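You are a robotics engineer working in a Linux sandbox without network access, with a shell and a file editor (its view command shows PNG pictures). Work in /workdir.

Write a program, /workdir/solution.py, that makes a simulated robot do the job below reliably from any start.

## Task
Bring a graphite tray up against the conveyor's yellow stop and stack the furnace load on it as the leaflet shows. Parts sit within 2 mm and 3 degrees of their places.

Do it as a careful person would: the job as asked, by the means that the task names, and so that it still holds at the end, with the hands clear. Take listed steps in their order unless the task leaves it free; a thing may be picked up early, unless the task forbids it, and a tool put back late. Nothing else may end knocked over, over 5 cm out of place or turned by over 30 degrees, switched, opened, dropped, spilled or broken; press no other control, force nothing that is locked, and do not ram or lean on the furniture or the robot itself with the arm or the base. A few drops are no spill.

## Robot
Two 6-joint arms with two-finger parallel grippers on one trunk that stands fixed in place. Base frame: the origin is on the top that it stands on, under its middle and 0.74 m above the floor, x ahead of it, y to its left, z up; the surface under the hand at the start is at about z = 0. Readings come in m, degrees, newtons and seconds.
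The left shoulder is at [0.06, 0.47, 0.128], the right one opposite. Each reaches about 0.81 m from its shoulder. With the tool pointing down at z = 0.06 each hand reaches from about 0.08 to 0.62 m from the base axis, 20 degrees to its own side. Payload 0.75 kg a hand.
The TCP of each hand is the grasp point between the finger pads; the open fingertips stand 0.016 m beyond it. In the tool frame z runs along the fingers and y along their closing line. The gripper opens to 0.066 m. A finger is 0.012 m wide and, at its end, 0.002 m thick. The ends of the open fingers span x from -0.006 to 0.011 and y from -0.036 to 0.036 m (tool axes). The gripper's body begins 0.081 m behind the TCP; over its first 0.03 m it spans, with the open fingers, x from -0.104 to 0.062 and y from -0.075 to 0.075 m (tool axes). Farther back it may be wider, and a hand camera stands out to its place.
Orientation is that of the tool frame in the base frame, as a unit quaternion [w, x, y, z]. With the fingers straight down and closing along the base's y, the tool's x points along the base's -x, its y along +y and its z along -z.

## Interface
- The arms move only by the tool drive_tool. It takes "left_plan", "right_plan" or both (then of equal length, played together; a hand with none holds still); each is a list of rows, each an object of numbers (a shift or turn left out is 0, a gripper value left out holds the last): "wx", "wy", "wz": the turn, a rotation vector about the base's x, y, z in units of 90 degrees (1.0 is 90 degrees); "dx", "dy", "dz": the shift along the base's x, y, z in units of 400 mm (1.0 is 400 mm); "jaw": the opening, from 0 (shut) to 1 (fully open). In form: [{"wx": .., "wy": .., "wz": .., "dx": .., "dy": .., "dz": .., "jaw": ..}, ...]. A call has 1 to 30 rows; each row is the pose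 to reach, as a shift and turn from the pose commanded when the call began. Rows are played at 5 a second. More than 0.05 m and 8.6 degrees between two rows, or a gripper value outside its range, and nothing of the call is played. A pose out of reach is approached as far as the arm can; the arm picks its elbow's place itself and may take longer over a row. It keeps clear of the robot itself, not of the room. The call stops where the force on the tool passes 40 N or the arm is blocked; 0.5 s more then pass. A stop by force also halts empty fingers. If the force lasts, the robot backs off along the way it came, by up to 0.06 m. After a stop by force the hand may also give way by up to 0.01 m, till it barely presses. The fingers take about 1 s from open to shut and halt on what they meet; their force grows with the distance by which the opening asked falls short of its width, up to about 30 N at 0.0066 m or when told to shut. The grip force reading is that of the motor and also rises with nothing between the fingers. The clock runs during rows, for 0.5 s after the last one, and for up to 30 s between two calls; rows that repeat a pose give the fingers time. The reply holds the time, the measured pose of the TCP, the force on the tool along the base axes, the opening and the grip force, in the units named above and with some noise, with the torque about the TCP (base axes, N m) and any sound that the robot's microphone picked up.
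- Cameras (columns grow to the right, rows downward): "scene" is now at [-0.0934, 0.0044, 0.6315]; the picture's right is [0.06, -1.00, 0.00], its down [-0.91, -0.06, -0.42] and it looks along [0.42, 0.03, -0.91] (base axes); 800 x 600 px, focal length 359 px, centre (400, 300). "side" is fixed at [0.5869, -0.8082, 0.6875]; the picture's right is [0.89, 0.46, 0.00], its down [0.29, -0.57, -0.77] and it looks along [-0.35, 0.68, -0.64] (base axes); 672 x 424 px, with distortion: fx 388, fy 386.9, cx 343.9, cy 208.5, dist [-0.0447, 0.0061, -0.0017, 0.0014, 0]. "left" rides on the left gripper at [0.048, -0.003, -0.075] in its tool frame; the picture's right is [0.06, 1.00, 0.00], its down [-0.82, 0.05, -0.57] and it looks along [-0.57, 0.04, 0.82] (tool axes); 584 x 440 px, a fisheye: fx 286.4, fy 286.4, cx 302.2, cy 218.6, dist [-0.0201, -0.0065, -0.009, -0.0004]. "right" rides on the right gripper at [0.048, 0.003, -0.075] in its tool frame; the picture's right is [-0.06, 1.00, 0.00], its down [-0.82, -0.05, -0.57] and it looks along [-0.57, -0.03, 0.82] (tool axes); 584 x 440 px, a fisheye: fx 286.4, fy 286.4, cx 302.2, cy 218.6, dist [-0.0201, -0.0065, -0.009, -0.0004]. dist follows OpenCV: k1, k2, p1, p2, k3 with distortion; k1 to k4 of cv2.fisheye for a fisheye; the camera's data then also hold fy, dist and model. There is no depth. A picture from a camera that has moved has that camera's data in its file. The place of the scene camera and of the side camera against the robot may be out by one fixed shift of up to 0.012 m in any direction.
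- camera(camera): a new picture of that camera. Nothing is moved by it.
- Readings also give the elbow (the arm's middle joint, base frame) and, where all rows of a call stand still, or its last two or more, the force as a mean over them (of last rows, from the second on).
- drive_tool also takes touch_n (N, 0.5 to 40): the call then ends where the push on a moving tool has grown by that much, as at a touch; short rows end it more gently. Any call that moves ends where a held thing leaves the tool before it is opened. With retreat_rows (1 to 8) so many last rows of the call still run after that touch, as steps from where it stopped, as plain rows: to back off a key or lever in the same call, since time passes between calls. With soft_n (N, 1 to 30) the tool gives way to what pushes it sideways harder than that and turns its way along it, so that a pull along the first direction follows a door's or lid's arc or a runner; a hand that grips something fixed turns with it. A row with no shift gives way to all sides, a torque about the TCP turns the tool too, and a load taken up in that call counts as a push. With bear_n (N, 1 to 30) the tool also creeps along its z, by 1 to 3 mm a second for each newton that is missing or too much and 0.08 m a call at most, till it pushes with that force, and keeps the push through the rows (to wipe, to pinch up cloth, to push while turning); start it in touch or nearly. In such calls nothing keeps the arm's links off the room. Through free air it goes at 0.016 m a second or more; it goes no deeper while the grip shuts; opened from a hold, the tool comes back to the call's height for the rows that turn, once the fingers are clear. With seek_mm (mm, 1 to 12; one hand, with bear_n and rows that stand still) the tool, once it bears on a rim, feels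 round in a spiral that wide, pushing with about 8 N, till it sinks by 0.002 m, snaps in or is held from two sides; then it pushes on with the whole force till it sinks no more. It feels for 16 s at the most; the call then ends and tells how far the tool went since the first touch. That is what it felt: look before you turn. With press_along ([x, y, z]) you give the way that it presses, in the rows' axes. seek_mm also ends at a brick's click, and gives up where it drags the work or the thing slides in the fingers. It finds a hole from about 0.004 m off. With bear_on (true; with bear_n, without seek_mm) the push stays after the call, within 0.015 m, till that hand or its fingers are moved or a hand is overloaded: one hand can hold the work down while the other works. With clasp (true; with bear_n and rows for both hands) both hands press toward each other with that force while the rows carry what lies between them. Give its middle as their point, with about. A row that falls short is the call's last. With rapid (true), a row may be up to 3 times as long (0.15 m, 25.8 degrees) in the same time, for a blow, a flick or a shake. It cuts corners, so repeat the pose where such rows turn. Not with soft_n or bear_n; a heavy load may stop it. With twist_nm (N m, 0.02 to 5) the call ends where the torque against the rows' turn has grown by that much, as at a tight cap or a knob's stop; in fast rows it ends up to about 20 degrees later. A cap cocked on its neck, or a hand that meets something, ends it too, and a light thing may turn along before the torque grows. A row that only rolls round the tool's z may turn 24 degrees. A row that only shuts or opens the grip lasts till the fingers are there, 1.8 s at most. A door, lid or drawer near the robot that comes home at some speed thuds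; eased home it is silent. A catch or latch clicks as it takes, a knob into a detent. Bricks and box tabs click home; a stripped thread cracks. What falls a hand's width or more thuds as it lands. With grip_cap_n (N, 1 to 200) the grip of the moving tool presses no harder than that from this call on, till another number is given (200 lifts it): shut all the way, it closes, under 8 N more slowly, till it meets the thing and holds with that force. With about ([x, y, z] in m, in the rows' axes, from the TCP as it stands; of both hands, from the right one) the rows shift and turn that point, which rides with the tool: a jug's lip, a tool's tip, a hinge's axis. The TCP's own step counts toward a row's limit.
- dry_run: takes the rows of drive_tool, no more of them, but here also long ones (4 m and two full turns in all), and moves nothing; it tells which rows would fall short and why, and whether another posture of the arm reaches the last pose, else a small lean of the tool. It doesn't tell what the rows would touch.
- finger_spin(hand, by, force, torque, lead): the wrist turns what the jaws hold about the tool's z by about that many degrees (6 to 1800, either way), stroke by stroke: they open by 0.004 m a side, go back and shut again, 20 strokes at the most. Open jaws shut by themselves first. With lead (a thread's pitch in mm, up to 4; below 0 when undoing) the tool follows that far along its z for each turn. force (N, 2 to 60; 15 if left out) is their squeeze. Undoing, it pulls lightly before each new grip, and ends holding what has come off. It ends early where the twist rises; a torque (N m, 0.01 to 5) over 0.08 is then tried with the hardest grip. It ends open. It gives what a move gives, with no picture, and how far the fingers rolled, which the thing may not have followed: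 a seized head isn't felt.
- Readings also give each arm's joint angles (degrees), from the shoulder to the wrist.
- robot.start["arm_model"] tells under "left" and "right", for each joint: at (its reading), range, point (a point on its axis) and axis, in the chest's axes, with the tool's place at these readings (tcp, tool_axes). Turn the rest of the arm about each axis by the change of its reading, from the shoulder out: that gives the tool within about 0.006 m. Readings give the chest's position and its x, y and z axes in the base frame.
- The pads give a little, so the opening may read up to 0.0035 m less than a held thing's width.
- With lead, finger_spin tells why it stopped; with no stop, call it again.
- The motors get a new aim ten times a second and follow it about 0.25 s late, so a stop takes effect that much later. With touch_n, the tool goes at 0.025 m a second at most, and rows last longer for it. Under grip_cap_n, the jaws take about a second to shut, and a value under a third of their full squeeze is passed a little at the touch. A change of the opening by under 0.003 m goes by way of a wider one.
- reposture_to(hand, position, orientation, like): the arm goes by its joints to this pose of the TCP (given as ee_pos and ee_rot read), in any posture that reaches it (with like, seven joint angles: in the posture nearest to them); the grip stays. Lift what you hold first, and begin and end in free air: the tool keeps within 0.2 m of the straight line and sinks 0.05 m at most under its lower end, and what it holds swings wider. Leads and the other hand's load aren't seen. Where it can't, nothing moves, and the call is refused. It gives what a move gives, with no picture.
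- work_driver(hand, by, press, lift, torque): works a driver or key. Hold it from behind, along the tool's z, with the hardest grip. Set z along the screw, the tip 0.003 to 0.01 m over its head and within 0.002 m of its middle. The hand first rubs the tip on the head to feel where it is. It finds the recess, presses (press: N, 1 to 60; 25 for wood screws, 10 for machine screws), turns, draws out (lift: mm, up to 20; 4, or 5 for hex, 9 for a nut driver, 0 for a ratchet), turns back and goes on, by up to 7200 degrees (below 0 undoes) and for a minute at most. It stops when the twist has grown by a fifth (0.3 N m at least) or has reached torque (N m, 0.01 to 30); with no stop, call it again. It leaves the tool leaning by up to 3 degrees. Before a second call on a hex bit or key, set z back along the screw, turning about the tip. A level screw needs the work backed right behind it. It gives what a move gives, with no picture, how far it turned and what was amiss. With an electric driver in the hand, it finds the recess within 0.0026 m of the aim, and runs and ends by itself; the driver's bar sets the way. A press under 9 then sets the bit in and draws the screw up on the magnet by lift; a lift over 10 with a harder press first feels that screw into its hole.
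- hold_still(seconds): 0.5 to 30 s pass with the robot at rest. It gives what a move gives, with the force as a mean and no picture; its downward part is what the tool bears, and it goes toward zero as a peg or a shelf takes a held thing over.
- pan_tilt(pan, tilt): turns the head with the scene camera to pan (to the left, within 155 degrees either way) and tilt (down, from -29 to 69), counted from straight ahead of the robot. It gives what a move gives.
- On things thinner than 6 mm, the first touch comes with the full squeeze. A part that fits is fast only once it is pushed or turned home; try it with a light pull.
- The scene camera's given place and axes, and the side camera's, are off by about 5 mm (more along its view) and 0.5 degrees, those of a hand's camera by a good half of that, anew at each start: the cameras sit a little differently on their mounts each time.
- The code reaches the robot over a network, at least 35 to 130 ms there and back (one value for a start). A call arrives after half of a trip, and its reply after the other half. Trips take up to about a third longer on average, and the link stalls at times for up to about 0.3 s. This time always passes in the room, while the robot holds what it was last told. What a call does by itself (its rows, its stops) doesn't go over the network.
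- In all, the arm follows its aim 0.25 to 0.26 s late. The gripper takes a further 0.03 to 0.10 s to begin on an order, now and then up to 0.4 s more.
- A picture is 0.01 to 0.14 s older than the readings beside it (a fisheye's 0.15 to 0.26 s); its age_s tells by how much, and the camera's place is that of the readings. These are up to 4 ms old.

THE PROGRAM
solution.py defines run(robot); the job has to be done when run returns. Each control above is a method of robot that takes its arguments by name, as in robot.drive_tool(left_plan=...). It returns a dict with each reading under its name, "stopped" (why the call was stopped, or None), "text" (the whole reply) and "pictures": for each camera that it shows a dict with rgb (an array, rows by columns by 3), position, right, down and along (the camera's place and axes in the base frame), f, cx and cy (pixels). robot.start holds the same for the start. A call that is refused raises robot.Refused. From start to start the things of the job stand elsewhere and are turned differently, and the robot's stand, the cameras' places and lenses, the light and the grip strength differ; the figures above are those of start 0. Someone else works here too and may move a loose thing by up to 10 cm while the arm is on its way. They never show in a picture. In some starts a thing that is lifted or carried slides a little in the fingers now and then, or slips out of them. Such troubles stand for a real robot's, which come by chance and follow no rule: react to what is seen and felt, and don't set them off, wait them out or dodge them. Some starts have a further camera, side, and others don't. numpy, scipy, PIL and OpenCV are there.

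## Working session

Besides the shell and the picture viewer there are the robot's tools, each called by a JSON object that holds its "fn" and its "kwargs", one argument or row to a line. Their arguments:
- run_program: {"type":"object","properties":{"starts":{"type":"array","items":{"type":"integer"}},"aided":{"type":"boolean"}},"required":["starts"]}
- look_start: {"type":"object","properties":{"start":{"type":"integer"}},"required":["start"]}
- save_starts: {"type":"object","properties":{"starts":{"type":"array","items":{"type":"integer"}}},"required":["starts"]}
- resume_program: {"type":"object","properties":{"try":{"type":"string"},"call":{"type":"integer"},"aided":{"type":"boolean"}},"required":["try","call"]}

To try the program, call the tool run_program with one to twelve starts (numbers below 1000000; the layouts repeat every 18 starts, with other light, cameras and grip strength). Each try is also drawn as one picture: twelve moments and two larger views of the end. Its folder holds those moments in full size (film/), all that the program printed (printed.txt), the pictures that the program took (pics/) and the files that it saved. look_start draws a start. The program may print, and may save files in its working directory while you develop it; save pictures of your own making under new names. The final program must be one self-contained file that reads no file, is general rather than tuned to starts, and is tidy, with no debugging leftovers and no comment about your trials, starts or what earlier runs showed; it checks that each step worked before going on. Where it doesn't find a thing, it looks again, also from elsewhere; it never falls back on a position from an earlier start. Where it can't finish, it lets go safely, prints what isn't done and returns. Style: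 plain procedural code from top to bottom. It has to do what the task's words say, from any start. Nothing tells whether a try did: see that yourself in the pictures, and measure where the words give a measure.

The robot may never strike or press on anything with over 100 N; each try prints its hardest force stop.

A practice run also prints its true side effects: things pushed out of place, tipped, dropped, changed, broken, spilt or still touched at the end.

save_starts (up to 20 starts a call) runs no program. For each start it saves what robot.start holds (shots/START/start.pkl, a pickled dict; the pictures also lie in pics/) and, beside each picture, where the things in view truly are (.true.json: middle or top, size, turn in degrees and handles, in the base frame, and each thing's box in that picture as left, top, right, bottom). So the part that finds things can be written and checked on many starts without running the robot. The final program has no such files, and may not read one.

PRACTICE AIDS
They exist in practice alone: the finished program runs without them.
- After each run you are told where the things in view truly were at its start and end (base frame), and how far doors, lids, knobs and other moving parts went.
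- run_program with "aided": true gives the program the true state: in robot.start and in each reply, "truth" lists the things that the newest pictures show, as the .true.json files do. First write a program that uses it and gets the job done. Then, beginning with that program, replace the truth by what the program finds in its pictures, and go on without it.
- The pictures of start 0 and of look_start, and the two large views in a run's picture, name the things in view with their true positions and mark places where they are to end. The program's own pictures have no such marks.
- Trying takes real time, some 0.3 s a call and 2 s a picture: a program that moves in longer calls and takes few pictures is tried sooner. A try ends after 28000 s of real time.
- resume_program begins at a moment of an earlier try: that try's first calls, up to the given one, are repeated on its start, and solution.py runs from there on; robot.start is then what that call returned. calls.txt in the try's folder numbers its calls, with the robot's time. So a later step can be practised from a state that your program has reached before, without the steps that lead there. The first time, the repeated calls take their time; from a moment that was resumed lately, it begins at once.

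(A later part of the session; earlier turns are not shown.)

{"fn": "run_program", "kwargs": {
  "starts": [36,40,41,43],
  "aided": true
}}

```text
start 36: the program ran to its end; ended at 4005 s after 1766 calls; force stops 0; side effects: none; picture: runs/013_start36/film.png
truly, at the start (base frame, m): pocketed graphite tray middle [0.3, 0.115, 0.06], turned -89.0 degrees; pocketed graphite tray middle [0.3, 0.398, 0.06], turned -91.0 degrees; thick iron ring middle [0.259, -0.205, 0.007], turned -65.0 degrees; flanged iron bush middle [0.482, -0.214, 0.011], turned -36.0 degrees; thick iron ring middle [0.132, -0.152, 0.007], turned 174.0 degrees; flanged iron bush middle [0.133, -0.36, 0.011], turned 28.0 degrees; thick iron ring middle [0.241, -0.386, 0.007], turned -3.0 degrees; flanged iron bush middle [0.524, -0.361, 0.011], turned 65.0 degrees; thick iron ring middle [0.382, -0.226, 0.007], turned 37.0 degrees; flanged iron bush middle [0.475, -0.48, 0.011], turned -104.0 degrees; thick iron ring middle [0.411, -0.164, 0.007], turned 154.0 degrees; flanged iron bush middle [0.156, -0.229, 0.011], turned -54.0 degrees; thick iron ring middle [0.374, -0.313, 0.007], turned 77.0 degrees; flanged iron bush middle [0.434, -0.37, 0.011], turned -7.0 degrees; ceramic post middle [0.318, -0.312, 0.02], turned -16.0 degrees; ceramic post middle [0.318, -0.37, 0.02], turned -54.0 degrees
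truly, at the end (base frame, m): pocketed graphite tray middle [0.302, 0.03, 0.06], turned -90.0 degrees; pocketed graphite tray middle [0.3, 0.398, 0.06], turned -91.0 degrees; thick iron ring middle [0.35, 0.03, 0.057], turned -72.0 degrees; flanged iron bush middle [0.482, -0.214, 0.011], turned -36.0 degrees; thick iron ring middle [0.35, 0.088, 0.057], turned -163.0 degrees; flanged iron bush middle [0.133, -0.36, 0.011], turned 28.0 degrees; thick iron ring middle [0.254, 0.029, 0.057], turned 33.0 degrees; flanged iron bush middle [0.524, -0.361, 0.011], turned 65.0 degrees; thick iron ring middle [0.35, -0.029, 0.057], turned 50.0 degrees; flanged iron bush middle [0.475, -0.48, 0.011], turned -104.0 degrees; thick iron ring middle [0.253, -0.03, 0.057], turned 19.0 degrees; flanged iron bush middle [0.156, -0.229, 0.011], turned -54.0 degrees; thick iron ring middle [0.254, 0.087, 0.057], turned 120.0 degrees; flanged iron bush middle [0.434, -0.37, 0.011], turned -7.0 degrees; ceramic post middle [0.367, 0.135, 0.07], turned 65.0 degrees; ceramic post middle [0.236, 0.133, 0.07], turned 5.0 degrees
[1766 4005s] travel right [ 340.1 -470.   220. ] q [ -4. -92.  95.   9.  88.   0.] miss [-0.01 -0.52 -0.08 -0.21  0.11  0.06]
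Not done: loading it and stacking the second tray; loading the bushes.

start 40: the program ran to its end; ended at 3302 s after 1452 calls; force stops 2, the hardest at 40 N; side effects: none; picture: runs/013_start40/film.png
truly, at the start (base frame, m): pocketed graphite tray middle [0.3, 0.165, 0.06], turned -89.0 degrees; pocketed graphite tray middle [0.3, 0.448, 0.06], turned -91.0 degrees; thick iron ring middle [0.226, -0.187, 0.007], turned 127.0 degrees; flanged iron bush middle [0.408, -0.176, 0.011], turned -10.0 degrees; thick iron ring middle [0.106, -0.076, 0.007], turned -85.0 degrees; flanged iron bush middle [0.429, -0.242, 0.011], turned 94.0 degrees; thick iron ring middle [0.109, -0.269, 0.007], turned 20.0 degrees; flanged iron bush middle [0.322, -0.391, 0.011], turned 65.0 degrees; thick iron ring middle [0.327, -0.088, 0.007], turned 112.0 degrees; flanged iron bush middle [0.484, -0.035, 0.011], turned 13.0 degrees; thick iron ring middle [0.347, -0.21, 0.007], turned -175.0 degrees; flanged iron bush middle [0.324, -0.445, 0.011], turned -178.0 degrees; thick iron ring middle [0.283, -0.158, 0.007], turned 35.0 degrees; flanged iron bush middle [0.479, -0.098, 0.011], turned -55.0 degrees; ceramic post middle [0.478, -0.409, 0.02], turned 112.0 degrees; ceramic post middle [0.164, 0.018, 0.02], turned -38.0 degrees
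truly, at the end (base frame, m): pocketed graphite tray middle [0.302, 0.08, 0.06], turned -90.0 degrees; pocketed graphite tray middle [0.3, 0.448, 0.06], turned -91.0 degrees; thick iron ring middle [0.254, 0.021, 0.057], turned 134.0 degrees; flanged iron bush middle [0.408, -0.176, 0.011], turned -10.0 degrees; thick iron ring middle [0.351, 0.136, 0.057], turned -70.0 degrees; flanged iron bush middle [0.429, -0.242, 0.011], turned 94.0 degrees; thick iron ring middle [0.349, 0.021, 0.057], turned 5.0 degrees; flanged iron bush middle [0.322, -0.391, 0.011], turned 65.0 degrees; thick iron ring middle [0.255, 0.08, 0.057], turned 99.0 degrees; flanged iron bush middle [0.484, -0.035, 0.011], turned 13.0 degrees; thick iron ring middle [0.255, 0.137, 0.057], turned 129.0 degrees; flanged iron bush middle [0.324, -0.445, 0.011], turned -178.0 degrees; thick iron ring middle [0.35, 0.081, 0.057], turned 76.0 degrees; flanged iron bush middle [0.479, -0.098, 0.011], turned -55.0 degrees; ceramic post middle [0.237, 0.184, 0.07], turned -152.0 degrees; ceramic post middle [0.369, 0.183, 0.07], turned -61.0 degrees
[1452 3302s] travel right [ 340.  -470.1  220. ] q [  1. -93.  96.  -2.  89.   6.] miss [ 0.11  0.2  -0.3  -0.02 -0.27 -0.01]
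Not done: loading it and stacking the second tray; loading the bushes.

start 41: the program ran to its end; ended at 2844 s after 1209 calls; force stops 0; side effects: none; picture: runs/013_start41/film.png
truly, at the start (base frame, m): pocketed graphite tray middle [0.3, 0.065, 0.06], turned -89.0 degrees; pocketed graphite tray middle [0.3, 0.348, 0.06], turned -91.0 degrees; thick iron ring middle [0.135, -0.171, 0.007], turned -69.0 degrees; flanged iron bush middle [0.414, -0.27, 0.011], turned 44.0 degrees; thick iron ring middle [0.168, -0.284, 0.007], turned -144.0 degrees; flanged iron bush middle [0.551, -0.517, 0.011], turned 25.0 degrees; thick iron ring middle [0.133, -0.347, 0.007], turned -61.0 degrees; flanged iron bush middle [0.438, -0.382, 0.011], turned 80.0 degrees; thick iron ring middle [0.259, -0.202, 0.007], turned -161.0 degrees; flanged iron bush middle [0.433, 0.05, 0.011], turned 90.0 degrees; thick iron ring middle [0.302, -0.267, 0.007], turned 154.0 degrees; flanged iron bush middle [0.1, -0.049, 0.011], turned 160.0 degrees; thick iron ring middle [0.298, -0.388, 0.007], turned 29.0 degrees; flanged iron bush middle [0.202, -0.355, 0.011], turned 108.0 degrees; ceramic post middle [0.233, -0.536, 0.02], turned -36.0 degrees; ceramic post middle [0.308, -0.471, 0.02], turned -60.0 degrees
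truly, at the end (base frame, m): pocketed graphite tray middle [0.301, -0.021, 0.06], turned -90.0 degrees; pocketed graphite tray middle [0.3, 0.348, 0.06], turned -91.0 degrees; thick iron ring middle [0.252, 0.037, 0.057], turned -75.0 degrees; flanged iron bush middle [0.414, -0.27, 0.011], turned 44.0 degrees; thick iron ring middle [0.349, 0.039, 0.057], turned -143.0 degrees; flanged iron bush middle [0.551, -0.517, 0.011], turned 25.0 degrees; thick iron ring middle [0.348, -0.079, 0.057], turned -68.0 degrees; flanged iron bush middle [0.438, -0.382, 0.011], turned 80.0 degrees; thick iron ring middle [0.253, -0.078, 0.057], turned 167.0 degrees; flanged iron bush middle [0.136, 0.024, 0.011], turned 7.0 degrees; thick iron ring middle [0.252, -0.019, 0.057], turned -158.0 degrees; flanged iron bush middle [0.1, -0.049, 0.011], turned 160.0 degrees; thick iron ring middle [0.349, -0.02, 0.057], turned 67.0 degrees; flanged iron bush middle [0.202, -0.355, 0.011], turned 108.0 degrees; ceramic post middle [0.366, -0.125, 0.07], turned 63.0 degrees; ceramic post middle [0.235, 0.084, 0.07], turned -6.0 degrees
[1209 2844s] travel right [ 339.9 -469.9  220. ] q [ -3. -93.  96.   4.  88.  -4.] miss [ 0.19 -0.66  0.22  0.09 -0.11  0.12]
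Not done: loading it and stacking the second tray; loading the bushes.

start 43: the program ran to its end; ended at 2225 s after 949 calls; force stops 0; side effects: none; picture: runs/013_start43/film.png
truly, at the start (base frame, m): pocketed graphite tray middle [0.3, 0.115, 0.06], turned -89.0 degrees; pocketed graphite tray middle [0.3, 0.398, 0.06], turned -91.0 degrees; thick iron ring middle [0.075, -0.187, 0.007], turned -10.0 degrees; flanged iron bush middle [0.577, -0.31, 0.011], turned 161.0 degrees; thick iron ring middle [0.151, -0.224, 0.007], turned 161.0 degrees; flanged iron bush middle [0.177, -0.157, 0.011], turned -132.0 degrees; thick iron ring middle [0.047, -0.323, 0.007], turned -81.0 degrees; flanged iron bush middle [0.489, -0.445, 0.011], turned -147.0 degrees; thick iron ring middle [0.213, -0.233, 0.007], turned 144.0 degrees; flanged iron bush middle [0.238, -0.328, 0.011], turned -125.0 degrees; thick iron ring middle [0.411, -0.261, 0.007], turned 172.0 degrees; flanged iron bush middle [0.529, -0.179, 0.011], turned 40.0 degrees; thick iron ring middle [0.157, -0.371, 0.007], turned 103.0 degrees; flanged iron bush middle [0.496, -0.337, 0.011], turned -114.0 degrees; ceramic post middle [0.532, -0.101, 0.02], turned 149.0 degrees; ceramic post middle [0.369, -0.146, 0.02], turned 104.0 degrees
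truly, at the end (base frame, m): pocketed graphite tray middle [0.301, 0.03, 0.06], turned -90.0 degrees; pocketed graphite tray middle [0.3, 0.398, 0.06], turned -91.0 degrees; thick iron ring middle [0.349, 0.089, 0.057], turned -38.0 degrees; flanged iron bush middle [0.577, -0.31, 0.011], turned 161.0 degrees; thick iron ring middle [0.253, 0.087, 0.057], turned 169.0 degrees; flanged iron bush middle [0.177, -0.157, 0.011], turned -132.0 degrees; thick iron ring middle [0.35, -0.027, 0.057], turned -134.0 degrees; flanged iron bush middle [0.489, -0.445, 0.011], turned -147.0 degrees; thick iron ring middle [0.35, 0.031, 0.057], turned 143.0 degrees; flanged iron bush middle [0.238, -0.328, 0.011], turned -125.0 degrees; thick iron ring middle [0.253, 0.03, 0.057], turned -153.0 degrees; flanged iron bush middle [0.529, -0.179, 0.011], turned 40.0 degrees; thick iron ring middle [0.253, -0.028, 0.057], turned 111.0 degrees; flanged iron bush middle [0.496, -0.337, 0.011], turned -114.0 degrees; ceramic post middle [0.234, -0.075, 0.07], turned 135.0 degrees; ceramic post middle [0.367, -0.074, 0.07], turned 66.0 degrees
[949 2225s] travel right [ 340.  -469.9  220. ] q [ -0. -93.  97.  -2.  87.   2.] miss [-0.05 -0.41  0.05  0.28  0.12  0.07]
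Not done: loading it and stacking the second tray; loading the bushes.
```

```bash
cd /workdir; for s in 36 40 41 43; do echo == $s; grep -E "Setback|Giving" runs/013_start$s/log.txt | sort | uniq -c; grep -E "SEATED|INSPECT|Setback" runs/013_start$s/log.txt | cut -c1-230 | head -32; done
```

```text
== 36
      1 Giving up: the ring is no longer where it was.
      1 Setback: the post or its place cannot be made out.
     11 Setback: the ring is no longer where it was.
      1 Setback: the ring or its place cannot be made out.
     13 Setback: the tray cannot be made out.
[106 215s] SEATED? True ring [48. 58.] [1.00 0.86 [-0.4  0.7  1.1] [ 0.7 -0.3]] ([349, 87, 57], 0, -163.0)
[126 260s] SEATED? True ring [-48.  58.] [1.00 0.78 [ 0.5 -0.5  0.4] [ 1.2 -0.8]] ([253, 87, 57], 0, 120.0)
[146 300s] SEATED? True ring [48.  0.] [1.00 0.87 [-0.4 -1.   1.1] [0.3 0. ]] ([349, 29, 57], 0, -66.0)
[166 342s] SEATED? True ring [-48.   0.] [1.00 0.76 [ 0.1 -0.6  0.5] [-0.  -0.1]] ([253, 29, 57], 0, 33.0)
[187 384s] SEATED? True ring [ 48. -58.] [1.00 0.84 [ 0.1 -0.1 -0.3] [ 0.4 -0.3]] ([348, -29, 57], 0, 50.0)
[205 417s] SEATED? True ring [-48. -58.] [1.00 0.72 [ 0.7 -0.6  0.5] [0.7 0.6]] ([253, -29, 57], 0, 144.0)
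[242 498s] SEATED? True post [ 66. 104.] [0.86 0.82 [-0.3  0.7 -0.1] [ 0.8 -0.2]] ([366, 134, 70], 0, 65.0)
[261 538s] SEATED? True post [-66. 104.] [1.00 0.88 [-0.1 -0.9  1.1] [ 0.1 -0.7]] ([235, 133, 70], 0, 5.0)
Setback: the post or its place cannot be made out.
[279 574s] INSPECT
[281 576s] SEATED? True ring [ 48. -58.] [0.98 0.82 [-0.2  0.7  0.2] [ 0.9 -0.1]] ([348, -29, 57], 0, 50.0)
[281 576s] SEATED? True ring [-48. -58.] [0.62 0.94 [ 0.6  0.5 -1.6] [0.2 0.3]] ([253, -29, 57], 0, 144.0)
[286 592s] SEATED? True ring [48. 58.] [0.77 0.81 [-0.6  1.   2.1] [ 2.4 -2.9]] [0.68 0.91 [ 0.6  0.  -1.9] [-0.1  0.7]] ([349, 87, 57], 0, -163.0)
[288 596s] SEATED? True ring [-48.  58.] [0.54 0.95 [ 0.2 -1.3 -2.2] [2.5 1.1]] [0.68 0.86 [ 1.5 -0.9 -1.6] [-0.3  0.6]] ([253, 87, 57], 0, 120.0)
[290 599s] SEATED? True ring [48.  0.] [1.00 0.84 [-0.2  0.7  1.2] [ 0.2 -2.4]] [0.70 0.85 [ 0.8 -0.5 -1.9] [-2.   2.1]] ([349, 29, 57], 0, -66.0)
[292 601s] SEATED? True ring [-48.   0.] [0.50 0.87 [1.5 0.4 1.5] [-4.3 -1.7]] [0.69 0.88 [ 0.9 -0.  -1.8] [-0.2 -0.5]] ([253, 29, 57], 0, 33.0)
[292 601s] SEATED? True post [ 66. 104.] [0.63 0.74 [ 0.1  0.5 -0.5] [-0.2  0.9]] ([366, 134, 70], 0, 65.0)
[292 601s] SEATED? True post [-66. 104.] [0.86 0.84 [-0.1 -0.3  0.2] [ 1.3 -0.2]] ([235, 133, 70], 0, 5.0)
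[312 643s] SEATED? True post [  66. -104.] [1.00 0.82 [-0.1  0.1 -0.1] [0.  0.5]] None
[333 684s] SEATED? True post [ -66. -104.] [1.00 0.86 [-0.  -0.6  2.3] [0.2 0.1]] None
[333 684s] INSPECT
[335 687s] SEATED? True ring [ 48. -58.] [1.00 0.81 [-0.1  0.9 -0.3] [1.  0.5]] ([348, -29, 57], 0, 50.0)
[337 690s] SEATED? True ring [-48. -58.] [0.78 0.88 [ 0.5  0.8 -1.6] [1.  2.9]] [0.70 0.88 [ 0.6  0.6 -0.4] [ 0.6 -1.5]] ([253, -29, 57], 0, 144.0)
[339 692s] SEATED? True post [  66. -104.] [0.26 0.96 [0.3 0.  0.2] [-0.9  0.7]] [0.86 0.84 [-1.3 -0.   0. ] [0.4 0. ]] None
[339 692s] SEATED? True post [ -66. -104.] [1.00 0.81 [-0.1  0.6  0.4] [0.7 1.7]] None
[344 708s] SEATED? True ring [48. 58.] [1.00 0.80 [-0.6  0.5  1.3] [ 1.8 -1.6]] [0.76 0.92 [ 0.6  0.2 -1.9] [0.3 0.5]] ([349, 87, 57], 0, -163.0)
[344 708s] SEATED? True ring [-48.  58.] [0.66 0.97 [ 0.6 -1.1 -1.3] [1.4 0.8]] ([253, 87, 57], 0, 120.0)
[344 708s] SEATED? True ring [48.  0.] [1.00 0.86 [-0.4  0.4  0.8] [ 0.9 -2. ]] ([349, 29, 57], 0, -66.0)
[346 711s] SEATED? True ring [-48.   0.] [0.11 0.79 [ 0.3  1.6 -0.7] [-2.6 -0. ]] [0.68 0.89 [ 0.7 -0.4 -1.5] [0.4 0.2]] ([253, 29, 57], 0, 33.0)
[348 714s] SEATED? True post [ 66. 104.] [0.00 0.00 [0. 0. 0.] [-0.  0.]] [0.92 0.85 [-0.2  0.5  0.1] [-0.8  0.7]] ([366, 134, 70], 0, 65.0)
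[348 714s] SEATED? True post [-66. 104.] [0.86 0.85 [-0.2 -0.4  0.6] [ 1.3 -0.3]] ([235, 133, 70], 0, 5.0)
Setback: the tray cannot be made out.
== 40
      1 Giving up: the ring is no longer where it was.
      1 Setback: a ring is missing.
      1 Setback: the left arm was stopped (stopped in row 10 (left hand): the force on the tool passed its limit at 40 N (the readings are from after the stop); the commanded pose is now the measured one).
      1 Setback: the left arm was stopped (stopped in row 12 (left hand): the held thing left the tool; the commanded pose is now the measured one).
      1 Setback: the left arm was stopped (stopped in row 8 (left hand): the held thing left the tool; the commanded pose is now the measured one).
      1 Setback: the left arm was stopped (stopped in row 9 (left hand): the force on the tool passed its limit at 40 N (the readings are from after the stop); the commanded pose is now the measured one).
      2 Setback: the post or its place cannot be made out.
      4 Setback: the ring cannot be set down as it is held.
      5 Setback: the ring is no longer where it was.
     10 Setback: the tray cannot be made out.
[107 224s] SEATED? True ring [48. 58.] [1.00 0.86 [ 0.6 -1.1  0.9] [1.1 0.6]] ([350, 136, 57], 0, -69.0)
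[143 315s] SEATED? True ring [-48.  58.] [1.00 0.81 [-0.1  1.8  2.6] [-0.4 -5.5]] [1.00 0.84 [1.1 1.2 0.6] [-3.8  1.1]] [0.68 0.84 [-0.9  1.6 -1.1] [ 2.8 -3.5]] ([253, 140, 59], 6, 150.0)
[162 359s] SEATED? True ring [48.  0.] [1.00 0.84 [ 0.  -0.4  1.5] [-0.1  0. ]] ([349, 81, 57], 0, 76.0)
[183 404s] SEATED? True ring [-48.   0.] [1.00 0.84 [ 0.  -0.6  1.2] [ 0.8 -0.1]] ([253, 80, 57], 0, -146.0)
[202 443s] SEATED? True ring [ 48. -58.] [1.00 0.85 [-0.4 -0.6  0.2] [ 0.1 -0.2]] ([348, 21, 57], 0, 5.0)
[222 484s] SEATED? True ring [-48. -58.] [1.00 0.88 [0.3 0.6 0.4] [ 0.4 -0. ]] ([253, 22, 57], 0, 95.0)
Setback: the post or its place cannot be made out.
[242 533s] INSPECT
[244 536s] SEATED? True ring [ 48. -58.] [0.70 0.83 [-1.   0.1  1.5] [ 0.5 -1.1]] ([348, 21, 57], 0, 5.0)
[246 541s] SEATED? True ring [-48. -58.] [0.80 0.87 [ 1.   0.5 -0.3] [-2.8 -1.7]] [0.71 0.92 [ 0.8  0.2 -0.6] [-0.3  0.7]] ([253, 22, 57], 0, 95.0)
[248 545s] SEATED? True ring [48. 58.] [1.00 0.84 [ 0.7 -0.8  0.7] [ 1.  -1.8]] ([350, 137, 57], 0, -70.0)
[248 545s] SEATED? True ring [-48.  58.] [0.67 0.96 [-0.5  0.9 -1.3] [ 1.1 -0.8]] ([253, 140, 59], 6, 150.0)
[248 545s] SEATED? True ring [48.  0.] [0.70 0.97 [ 0.3  0.4 -0.5] [-0.   1.4]] ([349, 81, 57], 0, 76.0)
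[250 548s] SEATED? True ring [-48.   0.] [0.00 0.00 [0. 0. 0.] [-0.  0.]] [0.70 0.90 [ 0.8 -0.1 -0.8] [-0.4  0.2]] ([253, 80, 57], 0, -146.0)
[270 592s] SEATED? True post [ 66. 104.] [1.00 0.83 [-0.3 -0.2 -1. ] [ 1.5 -1. ]] ([367, 183, 70], 0, -61.0)
[314 694s] SEATED? True post [-66. 104.] [1.00 0.80 [-0.2  0.2  0.8] [ 1.7 -1.8]] [1.00 0.82 [ 0.8 -1.   0.8] [-0.1  0.7]] ([236, 184, 70], 0, -151.0)
Setback: the post or its place cannot be made out.
[334 736s] INSPECT
[336 738s] SEATED? True ring [ 48. -58.] [0.65 0.90 [ 0.2 -0.6 -0.1] [-1.8  1.2]] ([348, 21, 57], 0, 5.0)
[336 738s] SEATED? True ring [-48. -58.] [0.73 0.84 [ 0.9 -0.3  0.9] [-1.6  1.6]] ([253, 22, 57], 0, 95.0)
[339 749s] SEATED? True ring [48. 58.] [1.00 0.85 [ 1.  -1.1  0.9] [ 1.1 -0.9]] ([350, 137, 57], 0, -70.0)
[345 757s] SEATED? False ring [-48.  58.] [0.85 0.93 [-2.3 -1.2 -2. ] [10.5  9. ]] [0.68 0.86 [ 0.9  1.5 -1.1] [-1.1 -2.1]] [0.82 0.82 [ 0.3 -2.4 -2.3] [-0.1 14.7]] [0.84 0.75 [ 0.8 -1.8 -1.6] [-0.7 11.7]] ([253, 140, 59], 6, 150.
[345 757s] SEATED? True ring [48.  0.] [0.75 0.95 [ 0.5  0.2 -0.8] [0.3 1.2]] ([349, 81, 57], 0, 76.0)
[349 768s] SEATED? True ring [-48.   0.] [0.04 0.76 [ 1.2 -0.4  0.1] [ 0.1 -0.2]] [0.95 0.90 [ 1.  -0.5 -0.6] [-1.7  2. ]] [0.68 0.86 [-0.  -0.3 -1.7] [ 1.2 -1.4]] ([253, 80, 57], 0, -146.0)
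[351 775s] SEATED? True post [ 66. 104.] [0.00 0.00 [0. 0. 0.] [-0.  0.]] [1.00 0.86 [ 0.3 -0.6  0.7] [0.1 0.4]] ([367, 183, 70], 0, -61.0)
[351 775s] SEATED? True post [-66. 104.] [0.96 0.78 [ 1.  -0.5  1.3] [ 0.8 -0.2]] ([236, 184, 70], 0, -151.0)
Setback: the ring is no longer where it was.
[357 791s] INSPECT
[359 796s] SEATED? True ring [ 48. -58.] [1.00 0.87 [-0.6 -0.4  0.5] [0.  0.3]] ([348, 21, 57], 0, 5.0)
[365 810s] SEATED? False ring [-48. -58.] [0.88 0.92 [-0.2 -3.3 -1.7] [ 3.3 14.6]] [0.71 0.91 [ 0.8  0.2 -0.7] [-0.2  0.7]] [0.82 0.88 [-1.9 -2.8 -2.3] [ 9.5 12.4]] [0.68 0.88 [ 0.4 -0.3 -1.5] [1.2 0.6]] ([253, 22, 57], 0, 95.0)
[369 819s] SEATED? True ring [48. 58.] [1.00 0.84 [ 0.1 -0.2  2.3] [ 1.7 -3.4]] [0.70 0.91 [ 1.4 -1.  -0.9] [-1.5 -0.9]] ([350, 137, 57], 0, -70.0)
[369 819s] SEATED? True ring [48.  0.] [0.72 0.96 [ 0.5  0.4 -0.8] [-0.3  0.1]] ([349, 81, 57], 0, 76.0)
== 41
      1 Giving up: the tray cannot be made out.
      1 Setback: the post or its place cannot be made out.
      1 Setback: the ring is no longer where it was.
     24 Setback: the tray cannot be made out.
[152 347s] SEATED? True ring [48. 58.] [1.00 0.89 [-0.   0.   1.5] [0.3 0.3]] ([349, 38, 57], 0, -143.0)
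[172 388s] SEATED? True ring [-48.  58.] [1.00 0.77 [-0.4 -0.9  0.6] [-0.3 -0.2]] ([252, 37, 57], 0, -75.0)
[194 437s] SEATED? True ring [48.  0.] [1.00 0.91 [-0.2  0.1  1.3] [-0.3  0.7]] ([349, -20, 57], 0, 67.0)
[211 470s] SEATED? True ring [-48.   0.] [1.00 0.84 [ 0.3 -0.5  1.2] [0.4 0.2]] ([253, -21, 57], 0, 176.0)
[229 505s] SEATED? True ring [ 48. -58.] [1.00 0.86 [-0.2 -0.1  0.2] [-0.2  0. ]] ([348, -79, 57], 0, -68.0)
[248 541s] SEATED? True ring [-48. -58.] [1.00 0.90 [0.4 0.4 1.4] [0.7 0.1]] ([253, -78, 57], 0, 167.0)
[271 594s] SEATED? True post [ 66. 104.] [1.00 0.85 [0.6 0.7 1. ] [-0.5 -0.4]] None
[291 641s] SEATED? True post [-66. 104.] [1.00 0.80 [-0.1 -0.6  1.8] [-0.9 -1.7]] ([235, 83, 70], 0, 8.0)
Setback: the post or its place cannot be made out.
[309 678s] INSPECT
[311 681s] SEATED? True ring [ 48. -58.] [0.91 0.83 [-0.2  0.2 -0.5] [ 0.2 -0.1]] ([348, -79, 57], 0, -68.0)
[311 681s] SEATED? True ring [-48. -58.] [0.64 0.98 [ 0.2  1.  -1.4] [0.9 0.4]] ([253, -78, 57], 0, 167.0)
[313 684s] SEATED? True ring [48. 58.] [0.82 0.83 [0.5 0.3 0.3] [-0.1  0.5]] ([349, 39, 57], 0, -143.0)
[313 684s] SEATED? True ring [-48.  58.] [0.84 0.85 [-0.2 -1.3  0.1] [-1.2  1.6]] ([252, 37, 57], 0, -75.0)
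[313 684s] SEATED? True ring [48.  0.] [1.00 0.85 [-0.1  0.   0.5] [0.1 1.3]] ([349, -20, 57], 0, 67.0)
[319 698s] SEATED? True ring [-48.   0.] [0.96 0.83 [-0.7  0.5 -0.7] [ 6.1 -5.2]] [0.88 0.82 [-0.8  0.3 -0.9] [ 6.4 -0.7]] [0.69 0.93 [ 1.5  0.1 -1.5] [-1.5 -0. ]] [0.70 0.89 [ 1.2 -0.1 -1.1] [-1.7  0.8]] ([253, -21, 57], 0, 176.0
[322 709s] SEATED? True post [ 66. 104.] [0.85 0.69 [ 0.   0.1 -0.7] [2.  1.7]] [0.85 0.84 [0.8 0.2 0.6] [-0.7  1.2]] None
[324 712s] SEATED? True post [-66. 104.] [0.00 0.00 [ 0.  0. -0.] [-0. -0.]] [0.87 0.88 [ 0.4 -1.2  1.4] [-1.   0.9]] ([235, 83, 70], 0, 8.0)
[343 753s] SEATED? True post [  66. -104.] [1.00 0.84 [-0.2 -0.5  1.4] [ 0.1 -0.2]] ([366, -125, 70], 0, 63.0)
[363 791s] SEATED? True post [ -66. -104.] [1.00 0.82 [-0.5  0.   2.1] [0.7 0.4]] None
[363 791s] INSPECT
[365 794s] SEATED? True ring [ 48. -58.] [1.00 0.82 [-0.8 -0.2  0.4] [0.5 0.5]] ([348, -79, 57], 0, -68.0)
[365 794s] SEATED? True ring [-48. -58.] [0.65 0.97 [-0.1  0.9 -1.2] [1.5 0.4]] ([253, -78, 57], 0, 167.0)
[367 798s] SEATED? True post [  66. -104.] [0.11 0.98 [ 0.1 -1.   0.2] [0.2 0.6]] [1.00 0.83 [-0.6 -0.7  1.2] [1.  0.5]] ([366, -125, 70], 0, 63.0)
[367 798s] SEATED? True post [ -66. -104.] [1.00 0.80 [1.1 0.7 2.3] [-1.6  0.5]] None
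[369 802s] SEATED? True ring [48. 58.] [1.00 0.81 [0.7 0.6 0. ] [ 0.6 -0.5]] ([349, 39, 57], 0, -143.0)
[369 802s] SEATED? True ring [-48.  58.] [0.66 0.96 [-0.2  0.1 -1.1] [ 0.1 -1.4]] ([252, 37, 57], 0, -75.0)
[371 806s] SEATED? True ring [48.  0.] [0.41 0.82 [ 1.1 -0.2 -0.1] [-2.9  2.3]] [0.72 0.93 [ 0.1  0.5 -0.5] [0.1 1.7]] ([349, -20, 57], 0, 67.0)
[371 806s] SEATED? True ring [-48.   0.] [1.00 0.79 [ 0.9 -0.2  0. ] [-1.2 -0.8]] ([253, -21, 57], 0, 176.0)
[376 824s] SEATED? True post [ 66. 104.] [0.84 0.73 [ 0.2 -0.6 -1.6] [3.8 4.2]] [0.95 0.78 [0.5 0.3 1.6] [-0.3  0.8]] [0.85 0.80 [ 0.7 -0.7 -0.7] [-0.8  1.4]] None
[378 830s] SEATED? True post [-66. 104.] [0.14 0.98 [-0.5  0.5  0.3] [-0.1  0.5]] [1.00 0.88 [ 0.3 -1.3  1.3] [-0.4  1.1]] ([235, 83, 70], 0, 8.0)
Setback: the tray cannot be made out.
== 43
      1 Giving up: the tray cannot be made out.
      2 Setback: the post or its place cannot be made out.
      2 Setback: the ring is no longer where it was.
     22 Setback: the tray cannot be made out.
[114 247s] SEATED? True ring [48. 58.] [1.00 0.85 [-0.3 -0.3  1.6] [0.6 0.8]] ([349, 88, 57], 0, -38.0)
[133 287s] SEATED? True ring [-48.  58.] [1.00 0.84 [-0.2 -0.3  1.2] [0.3 0. ]] ([253, 88, 57], 0, 157.0)
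[153 331s] SEATED? True ring [48.  0.] [1.00 0.89 [0.5 0.1 1.5] [0.2 0.2]] ([350, 31, 57], 0, 143.0)
Setback: the ring is no longer where it was.
[155 336s] INSPECT
[162 354s] SEATED? True ring [48. 58.] [1.00 0.82 [-0.4  0.6  0.5] [ 2.6 -0.2]] [0.69 0.86 [ 0.8  0.6 -2.3] [-0.3  0.9]] ([349, 89, 57], 0, -38.0)
[162 354s] SEATED? True ring [-48.  58.] [0.66 0.94 [-0.2 -0.2 -1.6] [1.2 1.3]] ([253, 88, 57], 0, 158.0)
[162 354s] SEATED? True ring [48.  0.] [0.92 0.88 [ 1.2  0.6 -0.2] [0.6 0.6]] ([350, 31, 57], 0, 143.0)
Setback: the ring is no longer where it was.
[165 364s] INSPECT
[170 378s] SEATED? True ring [48. 58.] [1.00 0.83 [-0.1  0.7  0.2] [ 0.8 -0.4]] ([349, 89, 57], 0, -38.0)
[170 378s] SEATED? True ring [-48.  58.] [0.68 0.95 [-0.1 -0.1 -1.6] [0.4 1.1]] ([253, 88, 57], 0, 158.0)
[170 378s] SEATED? True ring [48.  0.] [0.94 0.89 [ 0.9  0.7 -0. ] [1.  0.5]] ([350, 31, 57], 0, 143.0)
[193 430s] SEATED? True ring [-48.   0.] [1.00 0.86 [-0.3  0.   0.9] [ 1.2 -0.2]] ([253, 30, 57], 0, -153.0)
[212 469s] SEATED? True ring [ 48. -58.] [1.00 0.89 [0.4 0.8 0.5] [0.3 0.4]] ([350, -27, 57], 0, -134.0)
[232 507s] SEATED? True ring [-48. -58.] [0.68 0.87 [-0.1  0.5 -0.8] [-0.9 -0.2]] ([253, -28, 57], 0, 111.0)
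[270 596s] SEATED? True post [ 66. 104.] [1.00 0.83 [ 0.   0.1 -0.1] [-0.1  0.3]] None
[291 642s] SEATED? True post [-66. 104.] [1.00 0.83 [0.3 0.8 0.3] [-0.5 -1.2]] None
Setback: the post or its place cannot be made out.
[310 680s] INSPECT
[312 684s] SEATED? True ring [ 48. -58.] [1.00 0.84 [-0.4  0.4  1.3] [0.7 0. ]] ([350, -27, 57], 0, -134.0)
[312 684s] SEATED? True ring [-48. -58.] [0.66 0.96 [-0.5  0.9 -1.4] [ 0.4 -0.3]] ([253, -28, 57], 0, 111.0)
[317 700s] SEATED? True ring [48. 58.] [0.60 0.85 [-0.2  0.5 -0.4] [ 2.9 -0. ]] [0.86 0.87 [ 0.4  0.6 -1.4] [1.1 1.6]] ([349, 89, 57], 0, -38.0)
[319 705s] SEATED? True ring [-48.  58.] [0.49 0.93 [-0.6 -0.6 -2.2] [1.7 2.3]] [0.67 0.83 [ 0.7 -0.2 -1.8] [-0.6  1.1]] ([253, 88, 57], 0, 158.0)
[321 709s] SEATED? True ring [48.  0.] [1.00 0.86 [ 1.2  1.1 -0.1] [ 0.2 -1.3]] [0.68 0.87 [ 1.7  1.  -2.3] [-0.3  0.8]] ([350, 31, 57], 0, 143.0)
[323 711s] SEATED? True ring [-48.   0.] [0.47 0.90 [ 0.8  0.1 -0.8] [-3.2 -1.8]] [0.69 0.84 [ 1.1  0.2 -2.2] [-0.7  0.9]] ([253, 30, 57], 0, -153.0)
[323 711s] SEATED? True post [ 66. 104.] [0.81 0.78 [ 0.6 -0.  -0.4] [-1.1  1.4]] None
[323 711s] SEATED? True post [-66. 104.] [0.86 0.85 [-0.5 -0.2 -0. ] [ 0.8 -0.5]] None
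[344 757s] SEATED? True post [  66. -104.] [1.00 0.88 [0.2 0.1 0.5] [-0.2  0.2]] ([367, -74, 70], 0, 66.0)
Setback: the post or its place cannot be made out.
[363 796s] INSPECT
[365 799s] SEATED? True ring [ 48. -58.] [0.92 0.84 [0.1 0.7 0.8] [0.5 0.3]] ([350, -27, 57], 0, -134.0)
```

```bash
cd /workdir; echo A; grep -n -B7 -m1 "tray cannot be made out" runs/013_start41/log.txt | cut -c1-190; grep -B3 -m1 "tray cannot be made out" runs/013_start36/log.txt | cut -c1-190;  echo B; for s in 36 41; do grep -B3 -m1 "post or its place" runs/013_start$s/log.txt | cut -c1-190; done; echo C;  grep -B5 -m2 "no longer" runs/013_start43/log.txt | cut -c1-190; echo E; awk '/^\[1[0-4][0-9] /' runs/013_start40/log.txt | sed -n '/^\[108/,$p' | cut -c1-190
```

```text
A
373-[378 830s] SEATED? True post [-66. 104.] [0.14 0.98 [-0.5  0.5  0.3] [-0.1  0.5]] [1.00 0.88 [ 0.3 -1.3  1.3] [-0.4  1.1]] ([235, 83, 70], 0, 8.0)
374-[378 830s] parts 16 bbbbbb
375-[378 830s] MAKE_ROOM
376-[378 830s] SQUARE_UP
377-[379 836s] travel left [339.9 470.1 220. ] q [ -1. -94.  96.   2.  86.   0.] miss [ 0.27 -0.4  -0.22 -0.28  0.52  0.04]
378-[380 841s] travel right [ 297.74 -209.93  155.  ] q [ 27. -90. 115.  50.  53.  90.] miss [-0.09  0.12 -0.2  -0.36  0.13  0.18]
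379-[381 841s] photo right True off [0.6 3.  1.7] [0.94 0.76 0.68] [231  77  25] {}
380:Setback: the tray cannot be made out.
[349 718s] travel left [340.1 470.  220. ] q [  1. -95.  97.  -0.  90.   6.] miss [ 0.12 -0.46  0.   -0.13 -0.04 -0.  ]
[350 724s] travel right [ 303.79 -163.32  155.  ] q [ 33. -86. 110.  54.  49. 102.] miss [ 0.12 -0.1  -0.27 -0.39  0.05  0.23]
[351 724s] photo right True off [0.7 2.6 0.8] [0.96 0.78 0.74] [236  77  32] {}
Setback: the tray cannot be made out.
B
[271 561s] travel right [370.57 -81.23 119.46] q [ 49. -49.  56.   7.  84. -21.] miss [-0.13  0.37  0.3   0.35  0.26 -0.11]
[272 561s] photo right True off [-0.1 -0.6  0.2] [0.93 0.   0.77] [224   0  41] {}
[272 561s] inhand True [-0.33 -0.33 35.35] [-0.36  0.61] grasp [ 0.51  0.   35.31]
Setback: the post or its place cannot be made out.
[301 664s] travel right [ 363.94 -124.37  119.2 ] q [ 48. -57.  68.   3.  78. -14.] miss [ 0.12  0.38 -0.34 -0.29  0.33  0.16]
[302 664s] photo right True off [-0.4 -0.5  0.1] [0.92 0.   0.7 ] [130   0  42] {}
[302 664s] inhand True [ 1.51  0.32 35.29] [-0.96 -0.87] grasp [ 1.5   0.   34.75]
Setback: the post or its place cannot be made out.
C
[153 331s] SEATED? True ring [48.  0.] [1.00 0.89 [0.5 0.1 1.5] [0.2 0.2]] ([350, 31, 57], 0, 143.0)
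[153 331s] PICK right ring(412,-260,5 lean 0 to 136) ([411, -261, 7], 0, 172.0)
[154 336s] travel right [ 408.29 -262.08   70.39] q [ 33. -67.  94.  -4.  56.   5.] miss [ 0.16 -0.19 -0.15 -0.02 -0.03 -0.03]
[155 336s] photo right False off  [0.   0.78] [ 0 76] {}
[155 336s] parts 16 bbbbbbpppprrr
Setback: the ring is no longer where it was.
--
[162 354s] PICK right ring(362,-282,6 lean 0 to 6) None
[163 360s] travel left [340.  470.1 220. ] q [  0. -93.  95.  -2.  87.   1.] miss [ 0.12 -0.39  0.08 -0.16 -0.14 -0.4 ]
[164 364s] travel right [ 359.23 -284.12   70.46] q [ 34. -76. 107.  -4.  53.   7.] miss [-0.08 -0.15 -0.2   0.13  0.08  0.14]
[165 364s] photo right False off  [0.   0.78] [ 0 76] {}
[165 364s] parts 16 bbbbbbpppprrr
Setback: the ring is no longer where it was.
E
[108 232s] travel left [340.  469.9 220. ] q [ -1. -93.  95.   3.  91.   2.] miss [ 0.01 -0.59 -0.04 -0.11  0.31  0.07]
[109 236s] travel right [ 218.69 -211.02   65.15] q [ 59. -93. 131.  -1.  28.   4.] miss [-0.31  0.66  0.76  0.48  0.23 -0.78]
[110 236s] photo right True off [ 0.1 -1.  -0.1] [0.79 0.79] [138  77] {}
[110 236s] parts 16 bbbbbbpppprrrrr
[112 240s] settle 1 miss [ 0.83 -0.37 -1.38] bias [ 0.26 -0.56 -0.48 -0.19  0.01  0.21]
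[113 243s] descend miss [-2.59 -0.05  0.7 ] [-0.13 -0.06  0.16] tilt 25
[114 244s] CLOSED ring 27.7 grip [ 4.06  0.   22.65] [-0.42 -0.   -0.91]
[116 247s] photo right True off [ 0.2 -0.7 -0.3] [0.89 0.  ] [88  0] {}
[116 247s] inhand True [ 1.84  0.   23.51] [-24.28  -0.41] grasp [ 4.06  0.   22.65]
[117 252s] travel right [257.36 126.94 106.7 ] q [ 73. -36.  39.  -1.  63.   2.] miss [ 0.52  0.47 -0.09 -0.26  0.37  0.48]
[118 252s] photo right True off [-1.3  0.8  0.3] [0.81 0.   0.84 0.94] [ 56   0 112  61] {0: (([  1.1 , 123.25,  52.69]), ([-0.03, -0.  , -0.12])), 1: (([  0.44, 490.84,  52.91]), ([ 0.  ,  
[118 252s] inhand True [ 3.04 -0.27 22.94] [-28.09   0.09] grasp [ 4.06  0.   22.65]
[122 264s] settle 4 miss [-0.3  -0.55 -1.41] bias [-0.07 -0.97 -0.7   0.04  0.03 -0.01]
[123 265s] LOWERED ring [0.23 0.38 2.47] lean [-0.4   0.24] tool 29 F [-2.8, -9.8, 5.5]
[125 268s] photo right True off [-1.1  0.8  0. ] [0.81 0.   0.84 0.94] [ 48   0 118  64] {0: (([  1.04, 123.24,  52.68]), ([-0.04, -0.02, -0.12])), 1: (([  0.44, 490.84,  52.92]), ([ 0. ,  0
[125 268s] inhand True [ 1.11 -0.1  23.32] [-22.28  -0.14] grasp [ 4.06  0.   22.65]
[133 290s] settle 8 miss [-0.41 -0.01 -0.34] bias [-0.06 -1.01 -1.    0.1   0.11 -0.1 ]
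[134 292s] LOWERED ring [-0.33  0.58  1.42] lean [0.   0.32] tool 23 F [-3.2, -7.6, 6.0]
[138 297s] photo right True off [-0.9  0.3 -0.1] [0.9  0.73 0.84 0.94] [ 92  77 150  71] {0: (([  1.02, 123.58,  52.73]), ([-0.02,  0.01, -0.2 ])), 1: (([  0.44, 490.81,  52.88]), ([ 0.02,  
[139 304s] travel right [ 340.  -470.1  220. ] q [  2. -94.  96.  -2.  89.   8.] miss [ 0.15 -0.63 -0.46 -0.16 -0.09  0.21]
[140 309s] travel left [258.04 135.94 117.64] q [-54. -64.  82.  -9.  84. -49.] miss [-0.02 -0.1   0.35 -0.08 -0.53  0.18]
[141 309s] photo left True off [-1.1 -1.   0.6] [0.95 0.72 0.88 0.93] [274  77 180  31] {0: (([  1.07, 123.34,  52.69]), ([-0.06,  0.01, -0.14]))}
[142 315s] travel left [260.38 137.55 117.56] q [-66. -64.  82.  15.  84.  54.] miss [-0.07  0.01 -0.33  0.1   0.28 -0.09]
[143 315s] photo left True off [2.  0.8 0.7] [0.95 0.83 0.88] [231  77 190] {0: (([  1.13, 123.06,  52.58]), ([-0.05,  0.  , -0.1 ]))}
[143 315s] SEATED? True ring [-48.  58.] [1.00 0.81 [-0.1  1.8  2.6] [-0.4 -5.5]] [1.00 0.84 [1.1 1.2 0.6] [-3.8  1.1]] [0.68 0.84 [-0.9  1.6 -1.1] [ 2.8 -3.5]] ([253, 140, 59], 6, 150.0)
[143 315s] PICK right ring(289,-159,5 lean 0 to -116) ([283, -158, 7], 0, 35.0)
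[144 323s] travel left [340.  469.9 220. ] q [ -1. -93.  96.   3.  90.   2.] miss [ 0.12 -0.58  0.15  0.08 -0.1   0.28]
[145 327s] travel right [ 279.12 -176.83   67.01] q [ 53. -80. 115.   2.  36.  -5.] miss [ 0.23 -0.46 -0.64  0.25  0.32  0.03]
[146 327s] photo right True off [-0.6 -0.  -0.8] [0.9  0.79 0.82] [137  77  34] {}
[146 327s] parts 16 bbbbbbpppprrrr
[149 335s] settle 2 miss [-0.75  0.61  0.15] bias [-0.1  -0.66 -0.49 -0.33  0.04  0.4 ]
```

```bash
cd /workdir; cat tmp/dump.py; cat tmp/ov.py; cat dbg.py; ls frozen | tail -2; du -sh runs/013_start40; ls runs/013_start40 | head; ls runs/013_start40/pics | head -5; df -h . | tail -1
```

```text
import os; os.environ['OMP_NUM_THREADS']='1'
import sys,pickle,copy,io,contextlib,re
run=sys.argv[1]; fz=re.search(r"frozen/\d+",open(run+'/solution.py').read()).group(0); sys.path.insert(0,'/workdir/'+fz)
import main as M,dbg,exp,hooks,numpy as np
r=dbg.Replay(run); hooks.install(M,r); onp=M.note_parts; out=open('tmp/snap_%s.pkl'%run.split('/')[-1],'wb'); limit=int(sys.argv[2]) if len(sys.argv)>2 else 1e9
def np_(w,pic):
    if r.n>limit: raise dbg.End('limit')
    v={k:x for k,x in vars(w).items() if k!='robot'}; p={k:x for k,x in vars(pic).items() if k not in('soft','rays','inside','classes')}
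    pickle.dump((r.n,v,p,r.truth),out); onp(w,pic)
M.note_parts=np_
with contextlib.redirect_stdout(io.StringIO()):
    try: exp.job(M,r)
    except (dbg.End,M.Setback) as e: print('END',str(e)[:50],file=sys.stderr)
import os; os.environ['OMP_NUM_THREADS']='1'
import sys; sys.path.insert(0,'/workdir')
import numpy as np, cv2, main as M, dbg, hooks, importlib
from main import MM,DEG,inv,carry,frame,norm
np.set_printoptions(suppress=True,precision=2,linewidth=200)
def overlay(pic,items,k=1,gamma=.7):
    im=cv2.resize((255*(pic.rgb/255)**gamma).astype(np.uint8),None,fx=k,fy=k,interpolation=cv2.INTER_CUBIC)
    for pose,f,col in items:
        e=f(carry(inv(pose),pic.pose[:3,3])); e=e[e[:,7]>0]
        for p in M.pixels_of(pic,carry(pose,M.middles(e))):
            if abs(p).max()<2000: cv2.circle(im,tuple(np.round(p*k+(k-1)/2).astype(int).tolist()),0 if k<2 else 1,col,-1)
    return im
def sheet(tiles,cols,name='tmp/m.png'):
    tiles=tiles+[tiles[0]*0]*(-len(tiles)%cols)
    cv2.imwrite(name,np.vstack([np.hstack(tiles[i:i+cols]) for i in range(0,len(tiles),cols)])[...,::-1])
def replay(run,exp,on_photo,quiet=True):
    import io,contextlib
    importlib.reload(M)
    r=dbg.Replay(run); hooks.install(M,r); op=M.photo
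    def photo(w,arm):
        pic=op(w,arm); on_photo(w,arm,pic,r); return pic
    M.photo=photo
    with contextlib.redirect_stdout(io.StringIO() if quiet else sys.stdout):
        try: importlib.import_module(exp).job(M,r)
        except (dbg.End,M.Setback) as e: print('END',e,file=sys.stderr)
"""Development wrapper: records replies so that a run can be replayed offline."""
import pickle, time, sys, os, traceback, numpy as np, cv2
class Tap:
    def __init__(s, robot):
        s._r=robot; s.start=robot.start; s.Refused=robot.Refused; s.n=0; s.t=0; s.f=open('calls.pkl','wb'); s._put('start',{},robot.start); s.truth=robot.start.get('truth')
    def _put(s,name,kw,r):
        r=dict(r)
        if r.get('pictures'): r['pictures']={k:{**p,'rgb':cv2.imencode('.png',np.asarray(p['rgb']))[1]} for k,p in r['pictures'].items()}
        pickle.dump((name,kw,r),s.f); s.f.flush()
    def __getattr__(s,name):
        def call(**kw):
            r=getattr(s._r,name)(**kw); s.n+=1; s.t=r.get('t',s.t); s.truth=r.get('truth',s.truth); s._put(name,kw,r); return r
        return call
def calls(folder):
    f=open(folder+'/calls.pkl','rb')
    while True:
        try: name,kw,r=pickle.load(f)
        except Exception: return
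        if r.get('pictures'): r['pictures']={k:{**p,'rgb':cv2.imdecode(p['rgb'],1)} for k,p in r['pictures'].items()}
        yield name,kw,r
class End(BaseException): pass
class Replay:
    class Refused(Exception): pass
    def __init__(s,folder):
        s.it=calls(folder); s.start=next(s.it)[2]; s.n=0; s.t=0; s.truth=s.start.get('truth')
    def __getattr__(s,name):
        def call(**kw):
            try: n,k,r=next(s.it)
            except StopIteration: raise End('end')
            if n!=name: raise End(f'diverged at {s.n}: {name} vs {n}')
            s.n+=1; s.t=r.get('t',s.t); s.truth=r.get('truth',s.truth); return r
        return call
231251
232418
298M	runs/013_start40
calls.pkl
calls.txt
film
film.png
log.txt
pics
printed.txt
solution.py
000_left.json
000_left.png
000_right.json
000_right.png
000_scene.json
/dev/vda        252G  4.5G   77G   6% /
```

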